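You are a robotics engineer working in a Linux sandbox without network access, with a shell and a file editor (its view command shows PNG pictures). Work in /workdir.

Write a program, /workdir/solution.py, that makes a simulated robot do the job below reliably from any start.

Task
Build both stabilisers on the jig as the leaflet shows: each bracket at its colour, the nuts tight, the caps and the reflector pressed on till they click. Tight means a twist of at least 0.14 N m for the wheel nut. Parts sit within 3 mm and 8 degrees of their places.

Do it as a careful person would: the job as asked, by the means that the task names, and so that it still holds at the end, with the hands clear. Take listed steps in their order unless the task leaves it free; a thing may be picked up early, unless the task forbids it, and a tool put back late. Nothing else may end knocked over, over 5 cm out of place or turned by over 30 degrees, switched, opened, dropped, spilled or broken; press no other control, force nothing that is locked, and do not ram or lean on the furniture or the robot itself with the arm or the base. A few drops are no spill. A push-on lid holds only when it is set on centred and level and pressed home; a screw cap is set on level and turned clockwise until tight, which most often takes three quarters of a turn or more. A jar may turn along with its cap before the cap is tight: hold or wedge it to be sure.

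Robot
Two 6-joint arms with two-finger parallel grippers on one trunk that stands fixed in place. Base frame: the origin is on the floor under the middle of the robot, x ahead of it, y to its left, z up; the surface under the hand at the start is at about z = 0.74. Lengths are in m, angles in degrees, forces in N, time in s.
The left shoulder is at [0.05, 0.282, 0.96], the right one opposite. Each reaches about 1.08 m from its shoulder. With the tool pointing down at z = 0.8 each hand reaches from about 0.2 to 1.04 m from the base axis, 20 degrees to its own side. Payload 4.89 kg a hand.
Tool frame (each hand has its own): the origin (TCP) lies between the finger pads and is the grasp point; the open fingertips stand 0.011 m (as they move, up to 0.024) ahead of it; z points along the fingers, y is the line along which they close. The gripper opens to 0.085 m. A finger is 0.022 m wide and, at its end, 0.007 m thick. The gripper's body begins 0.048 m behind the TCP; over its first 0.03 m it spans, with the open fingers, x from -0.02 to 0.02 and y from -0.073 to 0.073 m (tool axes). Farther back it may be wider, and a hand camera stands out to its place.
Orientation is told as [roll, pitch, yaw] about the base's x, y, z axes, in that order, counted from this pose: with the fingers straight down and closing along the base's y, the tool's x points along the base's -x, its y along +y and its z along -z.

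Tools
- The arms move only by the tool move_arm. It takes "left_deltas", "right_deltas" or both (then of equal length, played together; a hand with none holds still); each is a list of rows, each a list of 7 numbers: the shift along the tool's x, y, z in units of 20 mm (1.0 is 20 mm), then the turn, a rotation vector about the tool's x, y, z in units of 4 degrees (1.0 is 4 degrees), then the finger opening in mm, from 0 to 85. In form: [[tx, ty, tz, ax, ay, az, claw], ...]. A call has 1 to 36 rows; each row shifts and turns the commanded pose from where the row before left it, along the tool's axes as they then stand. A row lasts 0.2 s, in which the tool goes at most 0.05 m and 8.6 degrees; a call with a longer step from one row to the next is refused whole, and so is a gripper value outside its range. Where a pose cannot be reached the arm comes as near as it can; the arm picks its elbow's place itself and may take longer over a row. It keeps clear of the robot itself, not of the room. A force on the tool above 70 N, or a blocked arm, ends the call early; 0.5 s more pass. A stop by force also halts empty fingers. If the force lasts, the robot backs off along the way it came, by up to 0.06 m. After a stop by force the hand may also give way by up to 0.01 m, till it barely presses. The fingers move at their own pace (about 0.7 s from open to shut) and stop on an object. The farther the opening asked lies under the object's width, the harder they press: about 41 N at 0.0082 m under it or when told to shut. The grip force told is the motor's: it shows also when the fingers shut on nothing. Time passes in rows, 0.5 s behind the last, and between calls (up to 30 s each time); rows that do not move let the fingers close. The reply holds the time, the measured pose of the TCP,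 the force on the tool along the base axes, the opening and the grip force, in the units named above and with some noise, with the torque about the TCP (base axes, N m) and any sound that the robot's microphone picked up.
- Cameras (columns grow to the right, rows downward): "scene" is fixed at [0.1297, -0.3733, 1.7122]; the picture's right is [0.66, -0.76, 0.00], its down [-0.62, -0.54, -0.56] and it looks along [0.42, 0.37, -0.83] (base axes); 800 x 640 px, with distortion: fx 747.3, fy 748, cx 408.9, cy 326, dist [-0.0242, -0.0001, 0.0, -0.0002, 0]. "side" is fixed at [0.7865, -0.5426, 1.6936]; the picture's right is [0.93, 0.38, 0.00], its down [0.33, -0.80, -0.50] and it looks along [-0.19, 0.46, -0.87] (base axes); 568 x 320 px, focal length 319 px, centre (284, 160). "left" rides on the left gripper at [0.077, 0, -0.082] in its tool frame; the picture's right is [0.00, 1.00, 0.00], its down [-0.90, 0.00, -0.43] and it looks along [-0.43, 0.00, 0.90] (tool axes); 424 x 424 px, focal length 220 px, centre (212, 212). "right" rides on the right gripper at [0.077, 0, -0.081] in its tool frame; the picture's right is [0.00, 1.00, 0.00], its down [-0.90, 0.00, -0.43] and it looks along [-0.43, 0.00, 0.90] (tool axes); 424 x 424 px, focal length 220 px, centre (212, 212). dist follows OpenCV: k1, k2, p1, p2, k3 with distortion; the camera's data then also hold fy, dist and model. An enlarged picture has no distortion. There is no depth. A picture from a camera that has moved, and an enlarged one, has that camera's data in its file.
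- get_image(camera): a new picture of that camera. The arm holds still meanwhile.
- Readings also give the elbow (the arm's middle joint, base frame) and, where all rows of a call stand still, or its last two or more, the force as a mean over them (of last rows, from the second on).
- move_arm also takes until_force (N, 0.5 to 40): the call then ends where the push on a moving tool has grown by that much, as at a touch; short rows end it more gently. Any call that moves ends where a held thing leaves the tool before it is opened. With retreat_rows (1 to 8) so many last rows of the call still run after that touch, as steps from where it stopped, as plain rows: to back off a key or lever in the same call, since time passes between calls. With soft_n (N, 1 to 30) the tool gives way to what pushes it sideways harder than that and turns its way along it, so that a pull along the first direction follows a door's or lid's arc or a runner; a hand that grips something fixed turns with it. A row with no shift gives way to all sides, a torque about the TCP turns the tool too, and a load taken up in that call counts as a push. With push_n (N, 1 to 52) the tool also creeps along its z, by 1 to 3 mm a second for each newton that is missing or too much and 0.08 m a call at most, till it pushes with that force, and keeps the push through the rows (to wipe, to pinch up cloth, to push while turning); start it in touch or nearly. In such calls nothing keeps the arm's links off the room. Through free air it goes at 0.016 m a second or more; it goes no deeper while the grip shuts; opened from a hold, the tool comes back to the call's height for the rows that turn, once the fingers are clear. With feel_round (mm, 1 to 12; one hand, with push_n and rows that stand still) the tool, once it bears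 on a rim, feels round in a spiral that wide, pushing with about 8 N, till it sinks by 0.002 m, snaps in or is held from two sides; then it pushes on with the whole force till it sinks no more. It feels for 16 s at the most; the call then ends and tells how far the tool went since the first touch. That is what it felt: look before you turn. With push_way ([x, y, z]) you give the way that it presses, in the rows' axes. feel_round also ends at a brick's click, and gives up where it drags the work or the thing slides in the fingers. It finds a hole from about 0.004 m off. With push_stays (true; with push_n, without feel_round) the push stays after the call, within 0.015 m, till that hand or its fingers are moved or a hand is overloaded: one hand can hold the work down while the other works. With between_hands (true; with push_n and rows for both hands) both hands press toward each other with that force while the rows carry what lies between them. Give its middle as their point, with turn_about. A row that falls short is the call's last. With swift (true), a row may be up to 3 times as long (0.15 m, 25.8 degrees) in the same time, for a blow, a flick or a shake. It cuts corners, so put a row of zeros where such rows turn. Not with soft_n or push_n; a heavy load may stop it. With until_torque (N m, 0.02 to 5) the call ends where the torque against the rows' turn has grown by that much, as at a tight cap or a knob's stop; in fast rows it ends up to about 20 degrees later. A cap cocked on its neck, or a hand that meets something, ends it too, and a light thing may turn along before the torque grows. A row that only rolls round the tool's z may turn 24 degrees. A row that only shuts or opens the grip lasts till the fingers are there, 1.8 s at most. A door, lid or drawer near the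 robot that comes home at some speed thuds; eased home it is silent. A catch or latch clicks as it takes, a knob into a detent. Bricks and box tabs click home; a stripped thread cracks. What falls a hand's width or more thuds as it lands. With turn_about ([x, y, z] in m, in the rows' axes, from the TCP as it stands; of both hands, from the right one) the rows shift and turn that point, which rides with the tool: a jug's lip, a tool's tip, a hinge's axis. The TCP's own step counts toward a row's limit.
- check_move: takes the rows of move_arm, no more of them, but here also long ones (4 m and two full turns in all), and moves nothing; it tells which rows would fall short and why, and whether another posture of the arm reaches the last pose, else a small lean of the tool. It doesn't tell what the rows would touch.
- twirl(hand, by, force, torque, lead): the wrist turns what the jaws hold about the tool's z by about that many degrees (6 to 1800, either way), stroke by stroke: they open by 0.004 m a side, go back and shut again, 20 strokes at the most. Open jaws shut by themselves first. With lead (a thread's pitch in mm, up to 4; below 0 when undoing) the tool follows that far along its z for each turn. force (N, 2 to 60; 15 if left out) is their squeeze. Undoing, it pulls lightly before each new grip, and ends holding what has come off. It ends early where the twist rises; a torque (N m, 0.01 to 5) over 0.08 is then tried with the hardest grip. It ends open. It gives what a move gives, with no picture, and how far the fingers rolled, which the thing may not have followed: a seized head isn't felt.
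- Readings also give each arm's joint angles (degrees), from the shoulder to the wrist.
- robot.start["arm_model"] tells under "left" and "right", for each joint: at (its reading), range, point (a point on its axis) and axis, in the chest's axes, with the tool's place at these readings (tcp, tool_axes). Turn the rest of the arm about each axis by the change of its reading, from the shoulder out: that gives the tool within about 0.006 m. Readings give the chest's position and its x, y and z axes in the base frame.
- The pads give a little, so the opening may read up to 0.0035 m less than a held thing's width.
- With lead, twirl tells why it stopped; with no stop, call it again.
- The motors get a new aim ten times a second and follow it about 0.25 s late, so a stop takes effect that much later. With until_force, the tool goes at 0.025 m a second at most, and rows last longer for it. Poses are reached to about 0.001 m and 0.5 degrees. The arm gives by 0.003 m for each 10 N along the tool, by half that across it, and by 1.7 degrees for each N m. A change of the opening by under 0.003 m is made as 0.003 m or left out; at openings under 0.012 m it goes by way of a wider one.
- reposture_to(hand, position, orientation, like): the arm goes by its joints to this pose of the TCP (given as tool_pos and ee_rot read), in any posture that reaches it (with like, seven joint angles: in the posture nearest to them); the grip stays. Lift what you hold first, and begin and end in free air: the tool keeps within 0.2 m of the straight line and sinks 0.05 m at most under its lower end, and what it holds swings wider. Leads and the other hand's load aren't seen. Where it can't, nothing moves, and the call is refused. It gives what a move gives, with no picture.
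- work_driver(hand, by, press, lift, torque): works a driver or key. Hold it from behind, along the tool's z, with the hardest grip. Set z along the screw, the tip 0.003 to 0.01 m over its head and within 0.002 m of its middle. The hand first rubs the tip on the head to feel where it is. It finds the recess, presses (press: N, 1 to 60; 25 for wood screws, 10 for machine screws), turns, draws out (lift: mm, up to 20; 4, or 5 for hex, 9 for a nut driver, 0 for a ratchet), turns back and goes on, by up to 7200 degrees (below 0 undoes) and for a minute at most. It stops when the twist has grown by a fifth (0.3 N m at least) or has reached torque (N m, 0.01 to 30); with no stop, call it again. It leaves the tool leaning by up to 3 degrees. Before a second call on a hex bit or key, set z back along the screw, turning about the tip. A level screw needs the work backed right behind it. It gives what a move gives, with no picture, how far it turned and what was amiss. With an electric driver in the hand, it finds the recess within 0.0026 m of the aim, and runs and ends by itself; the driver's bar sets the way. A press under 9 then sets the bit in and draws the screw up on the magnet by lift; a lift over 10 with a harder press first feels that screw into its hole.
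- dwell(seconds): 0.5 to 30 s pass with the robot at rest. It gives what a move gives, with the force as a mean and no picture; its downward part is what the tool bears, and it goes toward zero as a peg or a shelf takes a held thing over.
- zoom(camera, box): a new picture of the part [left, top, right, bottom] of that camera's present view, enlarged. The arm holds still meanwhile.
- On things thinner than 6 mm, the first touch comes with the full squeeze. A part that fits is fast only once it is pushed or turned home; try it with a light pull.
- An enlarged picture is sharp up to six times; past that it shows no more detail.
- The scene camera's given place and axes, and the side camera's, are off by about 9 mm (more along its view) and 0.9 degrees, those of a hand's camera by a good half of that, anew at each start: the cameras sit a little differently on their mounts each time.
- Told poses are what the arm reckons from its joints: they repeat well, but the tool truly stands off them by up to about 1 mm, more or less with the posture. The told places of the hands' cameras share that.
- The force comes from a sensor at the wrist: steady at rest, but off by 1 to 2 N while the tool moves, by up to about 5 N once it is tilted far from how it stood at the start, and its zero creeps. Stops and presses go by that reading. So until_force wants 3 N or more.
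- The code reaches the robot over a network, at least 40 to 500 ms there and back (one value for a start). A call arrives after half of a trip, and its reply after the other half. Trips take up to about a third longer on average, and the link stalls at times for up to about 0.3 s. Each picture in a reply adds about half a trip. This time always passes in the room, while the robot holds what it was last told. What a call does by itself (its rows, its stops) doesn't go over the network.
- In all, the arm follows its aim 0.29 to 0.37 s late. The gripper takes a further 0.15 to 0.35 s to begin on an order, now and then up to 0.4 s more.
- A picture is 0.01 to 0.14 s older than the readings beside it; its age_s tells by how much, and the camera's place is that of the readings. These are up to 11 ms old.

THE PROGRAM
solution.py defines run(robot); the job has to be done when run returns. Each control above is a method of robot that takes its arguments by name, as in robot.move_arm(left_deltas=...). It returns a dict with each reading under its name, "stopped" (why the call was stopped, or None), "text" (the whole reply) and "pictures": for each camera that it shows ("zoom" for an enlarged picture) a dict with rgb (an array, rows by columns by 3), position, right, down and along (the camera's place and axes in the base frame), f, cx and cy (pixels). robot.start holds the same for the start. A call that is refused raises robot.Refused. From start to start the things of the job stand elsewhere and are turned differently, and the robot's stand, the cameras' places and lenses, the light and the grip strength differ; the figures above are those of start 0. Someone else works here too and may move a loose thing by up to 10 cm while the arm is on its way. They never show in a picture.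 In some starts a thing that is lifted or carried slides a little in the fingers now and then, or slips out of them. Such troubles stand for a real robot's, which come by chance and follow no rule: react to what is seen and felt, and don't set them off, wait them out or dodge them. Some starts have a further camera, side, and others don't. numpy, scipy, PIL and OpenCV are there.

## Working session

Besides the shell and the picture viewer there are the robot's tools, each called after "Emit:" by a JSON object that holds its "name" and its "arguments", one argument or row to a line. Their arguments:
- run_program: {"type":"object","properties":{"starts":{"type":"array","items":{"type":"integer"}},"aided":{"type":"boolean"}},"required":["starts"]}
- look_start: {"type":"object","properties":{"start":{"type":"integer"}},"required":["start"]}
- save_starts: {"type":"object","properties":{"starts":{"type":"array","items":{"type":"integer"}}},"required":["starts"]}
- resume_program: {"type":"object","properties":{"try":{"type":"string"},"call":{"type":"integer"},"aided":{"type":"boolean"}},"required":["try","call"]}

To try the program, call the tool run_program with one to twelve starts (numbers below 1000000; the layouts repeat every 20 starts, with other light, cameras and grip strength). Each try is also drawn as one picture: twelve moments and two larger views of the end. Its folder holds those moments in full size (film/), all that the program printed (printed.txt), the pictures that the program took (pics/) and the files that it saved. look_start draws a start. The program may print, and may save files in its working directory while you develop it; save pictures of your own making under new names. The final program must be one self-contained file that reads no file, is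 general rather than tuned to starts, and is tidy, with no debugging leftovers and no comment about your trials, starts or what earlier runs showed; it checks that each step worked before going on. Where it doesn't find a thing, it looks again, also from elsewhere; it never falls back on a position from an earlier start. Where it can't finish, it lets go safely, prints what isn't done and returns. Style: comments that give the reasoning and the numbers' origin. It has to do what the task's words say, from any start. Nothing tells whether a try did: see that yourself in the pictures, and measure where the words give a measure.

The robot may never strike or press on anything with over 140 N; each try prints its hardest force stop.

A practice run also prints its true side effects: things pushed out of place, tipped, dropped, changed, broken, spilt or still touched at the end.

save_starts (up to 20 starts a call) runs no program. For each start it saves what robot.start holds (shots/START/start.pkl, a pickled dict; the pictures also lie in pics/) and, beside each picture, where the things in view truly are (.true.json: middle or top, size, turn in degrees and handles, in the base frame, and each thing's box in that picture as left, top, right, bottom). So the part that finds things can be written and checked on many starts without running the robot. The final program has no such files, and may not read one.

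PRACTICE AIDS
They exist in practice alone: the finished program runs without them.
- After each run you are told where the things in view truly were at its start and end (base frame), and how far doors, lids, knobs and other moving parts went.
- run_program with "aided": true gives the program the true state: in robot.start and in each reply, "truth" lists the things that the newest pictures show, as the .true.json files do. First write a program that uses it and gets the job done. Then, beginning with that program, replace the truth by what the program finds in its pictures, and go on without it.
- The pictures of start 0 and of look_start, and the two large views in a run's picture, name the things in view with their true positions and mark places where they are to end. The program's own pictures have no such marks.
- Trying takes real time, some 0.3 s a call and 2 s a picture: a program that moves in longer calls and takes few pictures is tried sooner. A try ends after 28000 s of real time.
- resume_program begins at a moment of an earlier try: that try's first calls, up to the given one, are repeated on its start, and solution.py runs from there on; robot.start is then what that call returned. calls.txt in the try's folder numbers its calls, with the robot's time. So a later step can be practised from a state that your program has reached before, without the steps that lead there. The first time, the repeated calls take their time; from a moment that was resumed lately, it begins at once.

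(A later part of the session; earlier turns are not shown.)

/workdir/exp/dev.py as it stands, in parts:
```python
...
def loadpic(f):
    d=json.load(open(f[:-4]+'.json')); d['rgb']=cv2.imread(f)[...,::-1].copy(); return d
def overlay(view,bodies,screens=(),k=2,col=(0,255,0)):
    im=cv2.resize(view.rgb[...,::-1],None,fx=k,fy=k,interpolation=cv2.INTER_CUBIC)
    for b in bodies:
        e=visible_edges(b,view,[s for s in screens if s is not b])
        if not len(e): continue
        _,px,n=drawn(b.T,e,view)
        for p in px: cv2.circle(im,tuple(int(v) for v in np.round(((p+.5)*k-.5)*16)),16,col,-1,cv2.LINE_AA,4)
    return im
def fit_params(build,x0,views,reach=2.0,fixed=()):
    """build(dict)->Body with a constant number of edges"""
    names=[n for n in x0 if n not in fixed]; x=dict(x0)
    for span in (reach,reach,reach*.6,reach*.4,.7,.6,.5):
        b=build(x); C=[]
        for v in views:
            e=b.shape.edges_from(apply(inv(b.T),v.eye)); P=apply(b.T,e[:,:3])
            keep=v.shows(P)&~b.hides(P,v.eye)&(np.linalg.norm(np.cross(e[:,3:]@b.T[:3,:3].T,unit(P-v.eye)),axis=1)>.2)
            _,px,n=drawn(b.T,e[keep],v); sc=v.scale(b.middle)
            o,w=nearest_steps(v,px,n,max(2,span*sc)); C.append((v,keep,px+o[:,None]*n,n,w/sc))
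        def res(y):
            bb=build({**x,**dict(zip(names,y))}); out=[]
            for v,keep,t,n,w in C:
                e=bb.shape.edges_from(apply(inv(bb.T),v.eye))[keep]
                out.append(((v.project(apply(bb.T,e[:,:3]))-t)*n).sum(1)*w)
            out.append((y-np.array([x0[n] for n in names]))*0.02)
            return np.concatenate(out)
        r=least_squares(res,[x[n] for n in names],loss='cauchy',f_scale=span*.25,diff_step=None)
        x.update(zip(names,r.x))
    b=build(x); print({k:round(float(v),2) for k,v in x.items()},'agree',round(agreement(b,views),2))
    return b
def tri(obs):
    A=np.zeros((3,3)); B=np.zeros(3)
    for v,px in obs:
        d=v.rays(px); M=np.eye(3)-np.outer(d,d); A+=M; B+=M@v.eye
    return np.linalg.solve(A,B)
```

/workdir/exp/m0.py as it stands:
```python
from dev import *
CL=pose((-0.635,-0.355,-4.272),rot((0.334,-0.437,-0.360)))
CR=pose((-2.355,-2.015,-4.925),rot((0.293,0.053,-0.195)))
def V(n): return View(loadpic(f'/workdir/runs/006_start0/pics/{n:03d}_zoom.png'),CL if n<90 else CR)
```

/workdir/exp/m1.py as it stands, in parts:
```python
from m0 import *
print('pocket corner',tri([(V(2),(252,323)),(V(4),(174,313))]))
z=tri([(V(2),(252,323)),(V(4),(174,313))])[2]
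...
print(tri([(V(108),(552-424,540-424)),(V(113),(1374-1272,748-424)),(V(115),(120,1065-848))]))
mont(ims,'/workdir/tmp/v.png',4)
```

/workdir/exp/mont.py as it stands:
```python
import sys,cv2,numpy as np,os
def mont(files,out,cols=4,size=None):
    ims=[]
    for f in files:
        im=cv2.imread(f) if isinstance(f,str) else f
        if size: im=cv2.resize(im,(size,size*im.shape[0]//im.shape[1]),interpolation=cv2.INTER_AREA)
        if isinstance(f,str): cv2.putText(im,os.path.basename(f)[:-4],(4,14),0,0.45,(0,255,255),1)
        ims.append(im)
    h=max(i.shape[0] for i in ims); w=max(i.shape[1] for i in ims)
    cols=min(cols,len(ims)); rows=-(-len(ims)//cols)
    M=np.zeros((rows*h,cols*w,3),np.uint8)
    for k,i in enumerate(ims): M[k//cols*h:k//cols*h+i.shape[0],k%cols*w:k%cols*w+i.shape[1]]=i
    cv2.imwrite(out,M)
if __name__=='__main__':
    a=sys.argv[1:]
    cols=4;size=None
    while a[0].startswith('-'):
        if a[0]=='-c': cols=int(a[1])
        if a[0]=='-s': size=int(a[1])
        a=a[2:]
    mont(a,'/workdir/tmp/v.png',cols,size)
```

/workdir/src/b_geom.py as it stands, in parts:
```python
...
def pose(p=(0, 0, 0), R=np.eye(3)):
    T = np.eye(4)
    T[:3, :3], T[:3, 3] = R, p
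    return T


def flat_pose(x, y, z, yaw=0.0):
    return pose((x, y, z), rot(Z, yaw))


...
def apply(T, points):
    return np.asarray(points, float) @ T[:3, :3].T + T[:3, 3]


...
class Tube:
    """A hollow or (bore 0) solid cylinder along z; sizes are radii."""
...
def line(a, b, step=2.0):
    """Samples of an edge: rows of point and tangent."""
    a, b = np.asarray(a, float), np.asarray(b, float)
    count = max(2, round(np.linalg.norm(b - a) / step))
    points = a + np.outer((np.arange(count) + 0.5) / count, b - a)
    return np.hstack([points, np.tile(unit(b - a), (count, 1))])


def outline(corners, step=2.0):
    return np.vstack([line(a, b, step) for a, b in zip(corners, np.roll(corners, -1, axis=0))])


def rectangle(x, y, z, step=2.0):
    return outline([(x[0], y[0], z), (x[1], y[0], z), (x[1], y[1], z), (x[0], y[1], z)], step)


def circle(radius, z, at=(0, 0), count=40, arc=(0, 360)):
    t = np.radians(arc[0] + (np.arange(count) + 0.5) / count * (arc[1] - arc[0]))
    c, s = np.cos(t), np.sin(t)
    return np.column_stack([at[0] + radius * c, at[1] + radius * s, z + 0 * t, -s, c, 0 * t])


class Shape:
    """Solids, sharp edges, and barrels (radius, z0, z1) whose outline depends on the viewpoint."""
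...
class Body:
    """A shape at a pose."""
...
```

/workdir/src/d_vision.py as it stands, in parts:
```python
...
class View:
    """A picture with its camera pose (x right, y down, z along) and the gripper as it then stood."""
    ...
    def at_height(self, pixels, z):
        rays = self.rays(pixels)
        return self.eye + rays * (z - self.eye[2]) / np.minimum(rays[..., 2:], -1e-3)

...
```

View /workdir/tmp/v.png

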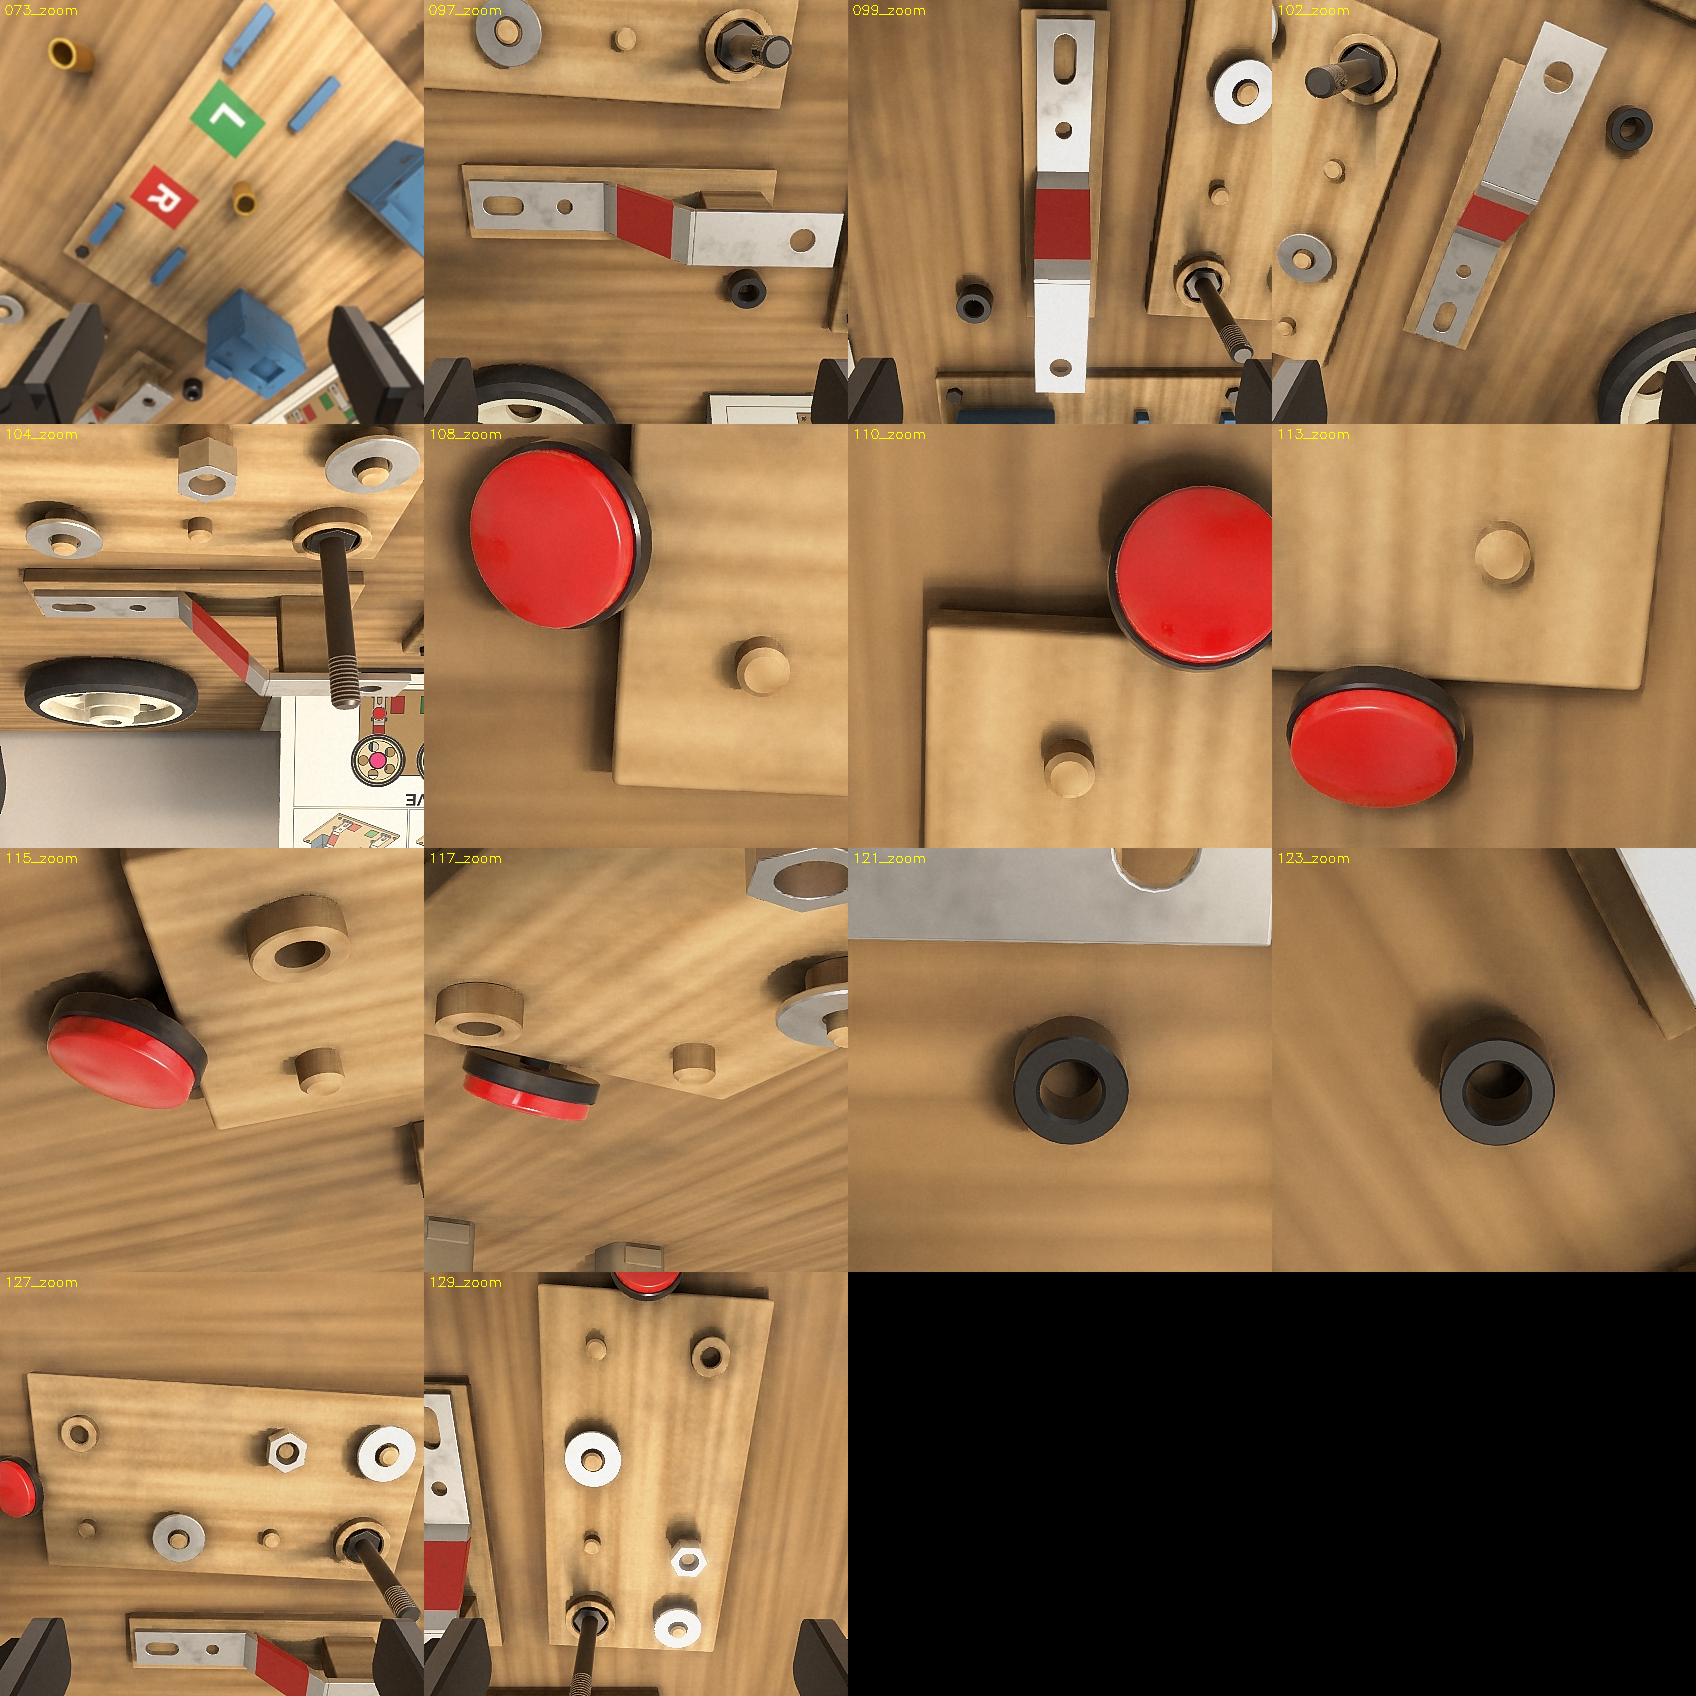

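```bash
cd /workdir/exp; python3 - <<'EOF'
s=open('dev.py').read()
s=s.replace("""        r=least_squares(res,[x[n] for n in names],loss='cauchy',f_scale=span*.25,diff_step=None)
        x.update(zip(names,r.x))""","""        y=np.array([x[n] for n in names],float); r0=res(y); J=np.array([(res(y+1e-6*e)-r0)/1e-6 for e in np.eye(len(y))]).T; d=y*0
        for it in range(6):
            w=1/(1+((r0+J@d)/(span*.3*(2 if it<2 else 1)))**2)**2; d=-np.linalg.solve(J.T*w@J+0.05*np.eye(len(y)),J.T*w@r0)
        x.update(zip(names,y+d))""").replace("x=dict(x0)","x={k:v+1.234e-4*(i+1) for i,(k,v) in enumerate(x0.items())}")
open('dev.py','w').write(s)
s=open('m1.py').read()
s=s[:s.index("print('pocket")]+s[s.index('def rev'):]
s=s.replace("'/workdir/tmp/v.png',4)","'/workdir/tmp/v.png',4,340)")
open('m1.py','w').write(s)
EOF
python3 m1.py
```

```text
{'x': 493.07, 'y': 186.74, 'z': 750.0, 'r': 4.79, 'rt': 4.8, 'h': 68.51, 'hc': 68.53} agree 0.7
{'x': 441.63, 'y': 194.76, 'z': 759.64, 'r': 13.92, 'ri': 5.9, 'h': 0.51} agree 0.79
{'x': 701.32, 'y': -132.33, 'z': 738.51, 'r': 9.74, 'ri': 6.06, 'h': 12.9} agree 0.72
{'x': 474.42, 'y': 42.49, 'z': 739.33, 'r': 7.42, 'ri': 5.28, 'h': 31.0} agree 0.71
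{'x': 366.95, 'y': 396.11, 'z': 740.12, 'r': 19.53, 'rt': 18.05, 'h': 24.49, 'r0': 19.4} agree 0.77
{'x': 751.6, 'y': 409.75, 'z': 740.0, 'rb': 7.77, 'rh': 16.05, 'h': 30.01, 'r2': 20.06, 'h2': 22.07, 'rr': 51.05, 'hr': 20.97, 'ri': 45.75, 'R': 62.12, 'z0': 0.93, 'z1': 16.6} agree 0.63
{'x': 544.53, 'y': -338.54, 'z': 753.2, 'rx': 30.84, 'ry': -0.16, 'r': 16.33, 'rl': 16.35, 'h': 0.0, 'hl': 9.68} agree 0.34
[ 543.61 -336.05  752.91]
```

View /workdir/tmp/v.png

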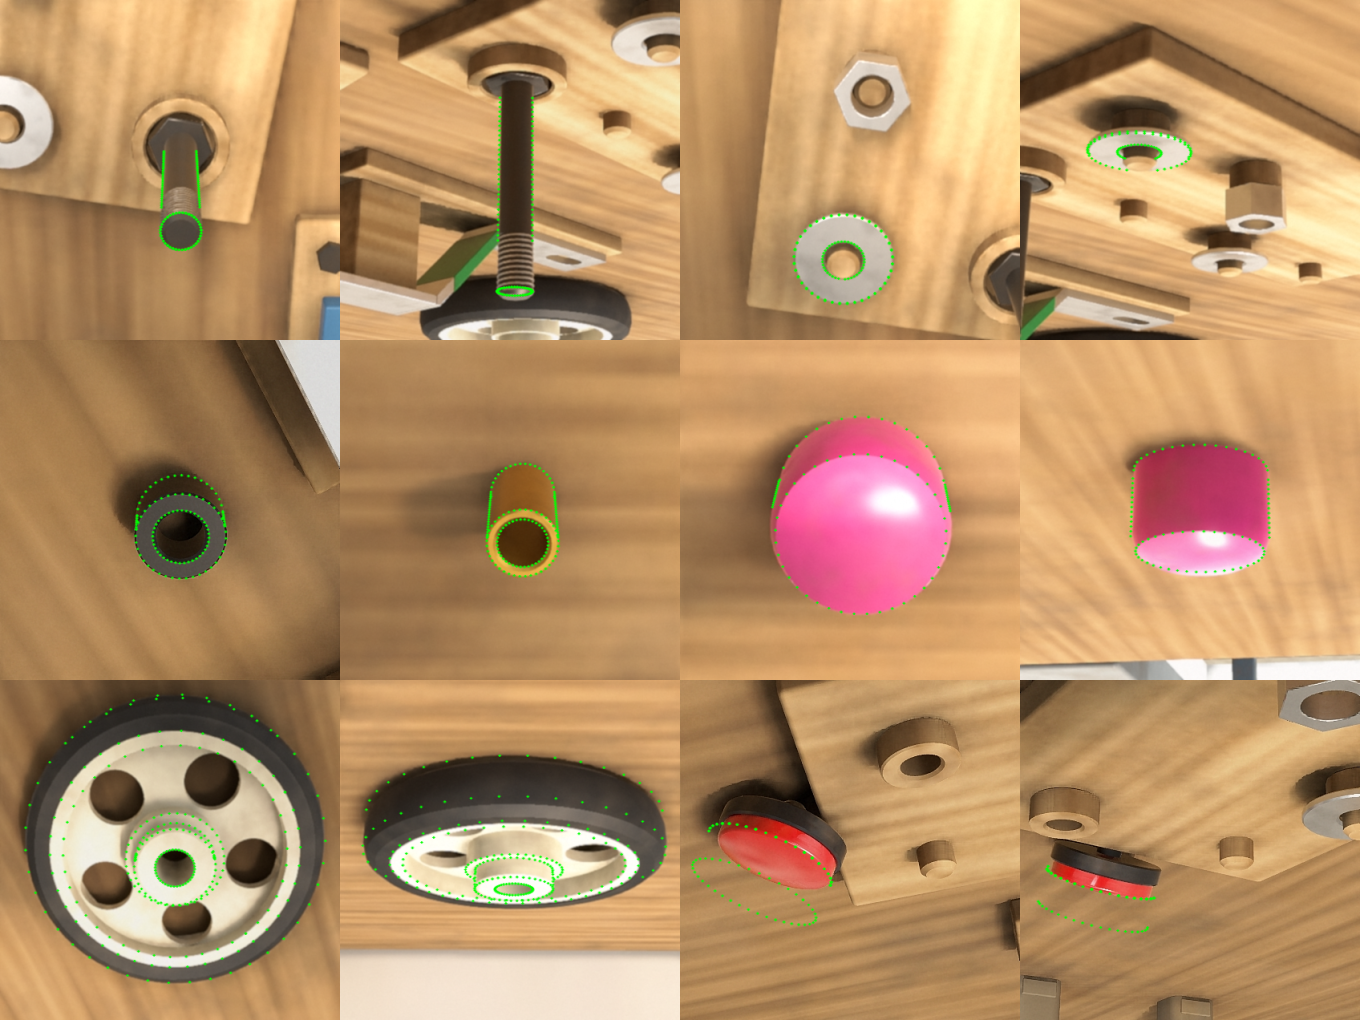

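```bash
cd /workdir/exp; cat > m2.py <<'EOF'
from m0 import *
ims=[]
def jig(x):
    S=[Box((x['bx0'],x['bx1']),(-x['by'],x['by']),(0,8))]; E=[rectangle((x['bx0'],x['bx1']),(-x['by'],x['by']),8,6)]
    for s in (1,-1):
        F=pose((0,s*x['sp'],0)); p,q,w,h=x['px'],x['py'],x['w'],x['h']; e=[]
        S+=[Box((x['x0'],x['x1']),(-w,w),(8,x['hf']),F),Box((x['x0'],-p),(-w,w),(8,h),F),Box((p,x['x1']),(-w,w),(8,h),F),Box((-p,p),(q,w),(8,h),F),Box((-p,p),(-w,-q),(8,h),F)]
        e+=[rectangle((-p,p),(-q,q),h,1),rectangle((-p,p),(-q,q),x['hf'],1),rectangle((x['x0'],x['x1']),(-w,w),h),rectangle((x['x0'],x['x1']),(-w,w),8)]
        for t in (1,-1):
            S.append(Box((x['x0'],x['lx']),(t*x['ly'],t*w),(h,x['lh']),F)); e.append(rectangle((x['x0'],x['lx']),(t*x['ly'],t*w),x['lh'],1))
            for xx in ('x0','x1'): e.append(line((x[xx],t*w,8),(x[xx],t*w,h)))
        for r in ('r1','r2'):
            S.append(Box((x[r]-x['rw'],x[r]+x['rw']),(-x['rl'],x['rl']),(8,x['rh']),F)); e.append(rectangle((x[r]-x['rw'],x[r]+x['rw']),(-x['rl'],x['rl']),x['rh']))
        E+=[np.c_[apply(F,k[:,:3]),k[:,3:]] for k in e]
        E.append(rectangle((x['a0'],x['a1']),(s*x['b0'],s*x['b1']),8))
    return Body('jig',pose((x['x'],x['y'],x['z']),rot(Z,x['yaw'])),Shape(S,E))
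x0=dict(x=694.3,y=39,z=739.5,yaw=0,sp=75,px=10.2,py=10.2,w=21,h=59,hf=52,x0=-39,x1=21.5,lx=-19,ly=14,lh=63,r1=-149,r2=-95,rw=4,rl=18,rh=15,bx0=-163,bx1=30,by=117,a0=-147.5,a1=-108,b0=18,b1=49)
vs=[V(n) for n in (2,4,7,9,12,71,73)]+[View(loadpic(f'/workdir/runs/004_start0/pics/{n}.png'),CL) for n in ('004_zoom','007_zoom','011_left','018_left','020_left','023_left')]
b=fit_params(jig,x0,vs,3)
ims+=[overlay(vs[i],[b],k=1) for i in (1,3,5,7)]
def br(x):
    L0,L1,L2,L3,H,t,w=x['e'],x['b1'],x['b2'],x['f'],x['H'],x['t'],x['w']
    a=np.degrees(np.arctan2(H,L1-L2)); ln=np.hypot(H,L1-L2); F=pose((L2,0,-H),rot(Y,-a))
    S=[Box((L1,L0),(-w,w),(-t,0)),Box((L3,L2),(-w,w),(-H-t,-H)),Box((0,ln),(-w,w),(-t,0),F)]
    E=[outline([(L0,w,0),(L1,w,0),(L2,w,-H),(L3,w,-H),(L3,-w,-H),(L2,-w,-H),(L1,-w,0),(L0,-w,0)]),circle(x['hr'],0),circle(x['sr'],-H,(x['sx'],0),20),circle(x['qr'],-H,(x['q0'],0),16,(90,270)),circle(x['qr'],-H,(x['q1'],0),16,(-90,90))]
    for s in (1,-1): E+=[line((L0,s*w,-t),(L1,s*w,-t)),line((L2,s*w,-H-t),(L3,s*w,-H-t))]
    for k in ('c0','c1'): E.append(line(apply(F,(x[k],-w,0)),apply(F,(x[k],w,0))))
    S.append(Box((x['s0'],x['s1']),(-x['sw'],x['sw']),(-H-t-8,-H-t))); E.append(rectangle((x['s0'],x['s1']),(-x['sw'],x['sw']),-H-t))
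    S.append(Box((x['k0'],x['k1']),(-x['kw'],x['kw']),(-H-t,-t)))
    for k in ('k0','k1'):
        for s in (1,-1): E.append(line((x[k],s*x['kw'],-H-t),(x[k],s*x['kw'],-t)))
    return Body('b',pose((x['x'],x['y'],x['z']),rot(Z,x['yaw'])),Shape(S,E))
h=tri([(V(97),(803-424,241)),(V(99),(1061-848,367)),(V(102),(1558-1272,77))]); print(h)
x0=dict(x=h[0],y=h[1],z=h[2],yaw=89,e=16,b1=-46,b2=-86,f=-158,H=40,t=4,w=13,hr=5.7,sr=4,sx=-108,qr=5,q0=-146,q1=-136,c0=10,c1=46,s0=-161,s1=0,sw=17,k0=-42,k1=-12,kw=10)
T=flat_pose(*h,89)
for nm,px,z in (('top',[(842,214),(838,267),(692,210),(688,265)],h[2]),('low',[(470,181),(472,226),(611,184),(612,232),(565,206),(483,205),(523,206)],h[2]-40),('stand',[(464,165),(777,171),(470,237)],748)):
    print(nm,apply(inv(T),V(97).at_height(np.array(px)-(424,0),z)).round(1).tolist())
b=fit_params(br,x0,[V(n) for n in (97,99,102,104)],4)
ims+=[overlay(V(n),[b],k=1) for n in (97,99,104)]
def refl(x):
    return Body('r',pose((x['x'],x['y'],x['z']),rot((x['rx'],x['ry'],0))),Shape([Tube(0,x['r'],x['h0'],x['h']),Tube(0,x['rl'],x['h'],0)],[circle(x['r'],x['h0']),circle(x['r'],x['h']),circle(x['rl'],x['h']),circle(x['rl'],0)]))
b=fit_params(refl,dict(x=543.6,y=-336,z=752.5,rx=28,ry=0,r=17,rl=15.5,h=-3,h0=-7),[V(108),V(110),V(113),V(115),V(117)],2)
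ims+=[overlay(V(n),[b],k=1) for n in (115,)]
T=flat_pose(574,-150,740,-93)
print('kit',apply(inv(T),V(129).at_height(np.array([(539,1285),(773,1302),(713,1650),(551,1643)])-(424,1272),750)).round(1).tolist())
print('pegs',apply(inv(T),V(129).at_height(np.array([(596,1349),(711,1357),(591,1546),(593,1461),(688,1561),(678,1631)])-(424,1272),757)).round(1).tolist())
print('socket',apply(inv(T),tri([(V(129),(711-424,1357-1272)),(V(127),(79,1434-1272)),(V(115),(299,955-848)),(V(117),(480-424,1028-848))])))
print('peg',apply(inv(T),tri([(V(108),(764-424,674-424)),(V(110),(1069-848,778-424)),(V(115),(321,1081-848))])))
mont(ims,'/workdir/tmp/v.png',4,400)
EOF
python3 m2.py
```

```text
{'x': 696.2, 'y': 39.26, 'z': 741.13, 'yaw': -0.04, 'sp': 74.89, 'px': 10.77, 'py': 8.79, 'w': 20.92, 'h': 54.37, 'hf': 53.52, 'x0': -40.16, 'x1': 21.81, 'lx': -20.47, 'ly': 15.61, 'lh': 60.74, 'r1': -151.32, 'r2': -96.07, 'rw': 4.17, 'rl': 18.73, 'rh': 12.04, 'bx0': -165.2, 'bx1': 24.79, 'by': 118.51, 'a0': -150.1, 'a1': -110.52, 'b0': 19.21, 'b1': 48.54} agree 0.62
[ 651.9  -121.81  790.61]
top [[15.0, 12.6, 0.0], [18.3, -12.8, 0.0], [-49.9, 13.1, 0.0], [-49.8, -13.2, 0.0]]
low [[-157.4, 12.1, -40.0], [-159.4, -12.2, -40.0], [-86.5, 12.0, -40.0], [-86.0, -14.1, -40.0], [-110.2, -0.2, -40.0], [-152.3, -0.5, -40.0], [-131.8, -0.6, -40.0]]
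stand [[-160.3, 19.6, -42.6], [-2.9, 19.6, -42.6], [-162.2, -19.6, -42.6]]
{'x': 651.89, 'y': -121.98, 'z': 790.68, 'yaw': 89.2, 'e': 16.11, 'b1': -50.7, 'b2': -90.54, 'f': -158.27, 'H': 39.77, 't': 4.36, 'w': 12.91, 'hr': 5.56, 'sr': 3.99, 'sx': -110.28, 'qr': 5.06, 'q0': -147.15, 'q1': -136.33, 'c0': 10.24, 'c1': 46.87, 's0': -162.09, 's1': -1.76, 'sw': 19.9, 'k0': -40.75, 'k1': -7.09, 'kw': 8.89} agree 0.82
{'x': 543.48, 'y': -336.5, 'z': 752.39, 'rx': 22.15, 'ry': -4.67, 'r': 15.04, 'rl': 15.03, 'h': -0.0, 'h0': -7.11} agree 0.64
kit [[174.9, 25.4, 10.0], [174.1, -77.6, 10.0], [-22.2, -77.2, 10.0], [-22.2, 24.9, 10.0]]
pegs [[150.9, -0.4, 17.0], [150.5, -52.0, 17.0], [51.6, 0.4, 17.0], [99.3, 0.1, 17.0], [45.2, -53.2, 17.0], [-2.9, -52.4, 17.0]]
socket [149.96 -51.97  15.8 ]
peg [150.1    0.07  14.95]
```

View /workdir/tmp/v.png

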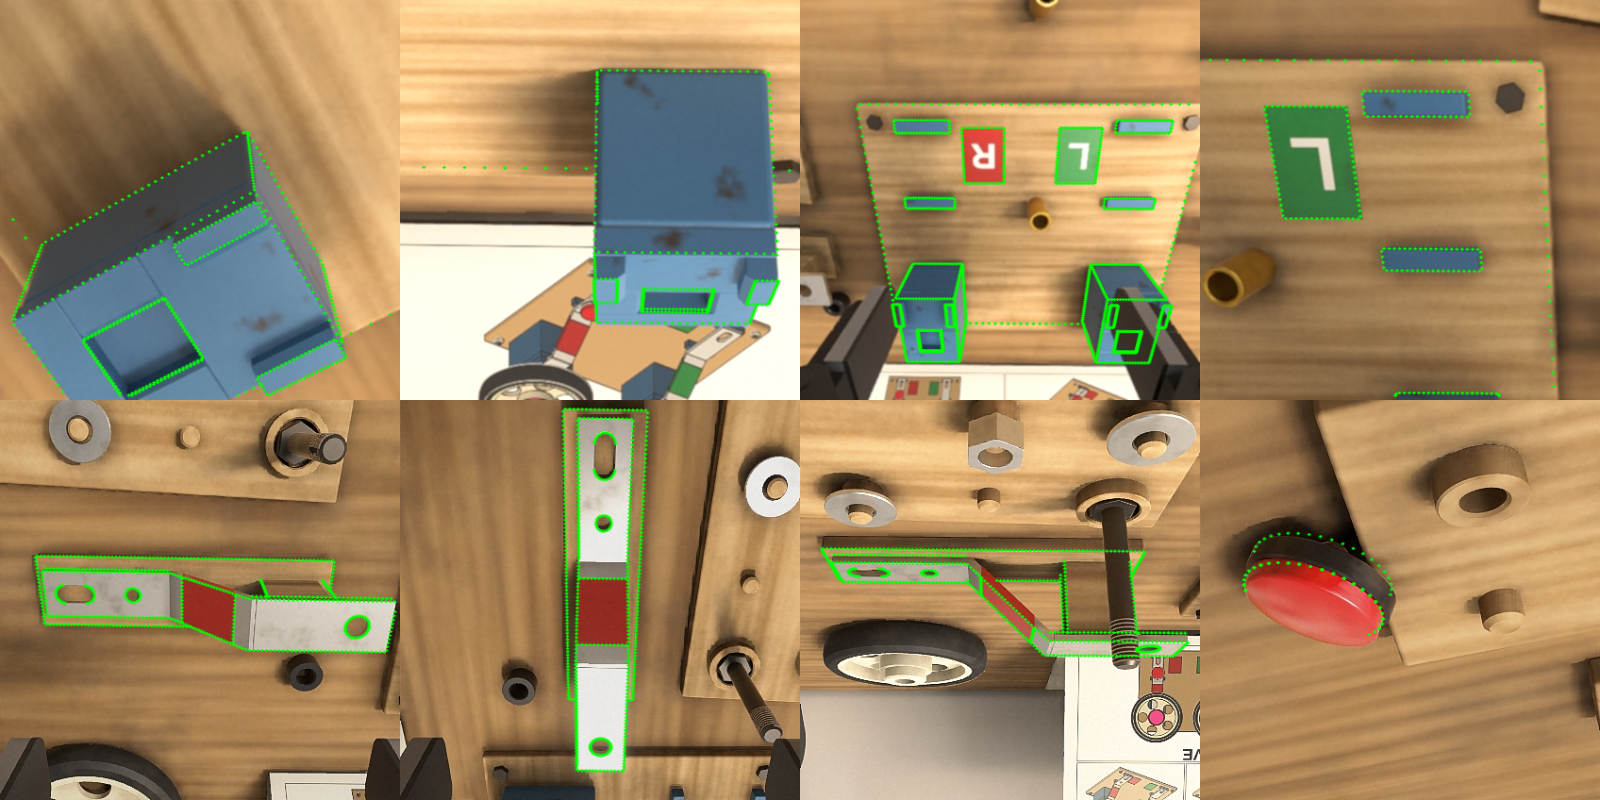

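```bash
cd /workdir/exp; python3 - <<'EOF'
s=open('m2.py').read()
a=s[:s.index("x0=dict(x=694.3")]
a+='''
x0=dict(x=696,y=39.2,z=740.3,yaw=0,sp=75,px=10.3,py=8.8,w=21,h=56,hf=49,x0=-40,x1=21,lx=-20,ly=14,lh=61,r1=-151,r2=-96,rw=4,rl=18,rh=16,bx0=-165,bx1=22,by=118,a0=-150,a1=-110,b0=19,b1=49)
vs=[V(n) for n in (2,4,7,9,12,71,73)]+[View(loadpic(f'/workdir/runs/004_start0/pics/{n}.png'),CL) for n in ('004_zoom','007_zoom')]
b=fit_params(jig,x0,vs,1.0)
ims+=[overlay(vs[i],[b],k=2)[y:y+560,x:x+560] for i,x,y in ((0,288,288),(1,0,288),(2,288,0),(3,288,280),(4,288,280))]
'''
a+=s[s.index("def refl"):s.index("b=fit_params(refl")]
a+='''
b=fit_params(refl,dict(x=543.6,y=-336.3,z=752.3,rx=25,ry=-3,r=16.5,rl=15.2,h=-3.5,h0=-7.5),[V(108),V(110),V(113),V(115),V(117)],0.8)
ims+=[overlay(V(n),[b],k=3)[330:890,60:620] for n in (115,)]
mont(ims,'/workdir/tmp/v.png',3,500)
'''
open('m3.py','w').write(a)
EOF
python3 m3.py
```

```text
{'x': 695.71, 'y': 39.24, 'z': 740.88, 'yaw': -0.08, 'sp': 74.89, 'px': 10.61, 'py': 8.84, 'w': 20.93, 'h': 54.97, 'hf': 48.4, 'x0': -39.73, 'x1': 21.95, 'lx': -20.08, 'ly': 12.81, 'lh': 60.98, 'r1': -150.78, 'r2': -95.43, 'rw': 4.1, 'rl': 18.64, 'rh': 12.2, 'bx0': -164.76, 'bx1': 20.55, 'by': 118.75, 'a0': -149.72, 'a1': -109.92, 'b0': 19.07, 'b1': 48.93} agree 0.59
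{'x': 543.41, 'y': -336.61, 'z': 752.04, 'rx': 23.2, 'ry': -4.03, 'r': 15.74, 'rl': 15.24, 'h': -4.53, 'h0': -7.11} agree 0.45
```

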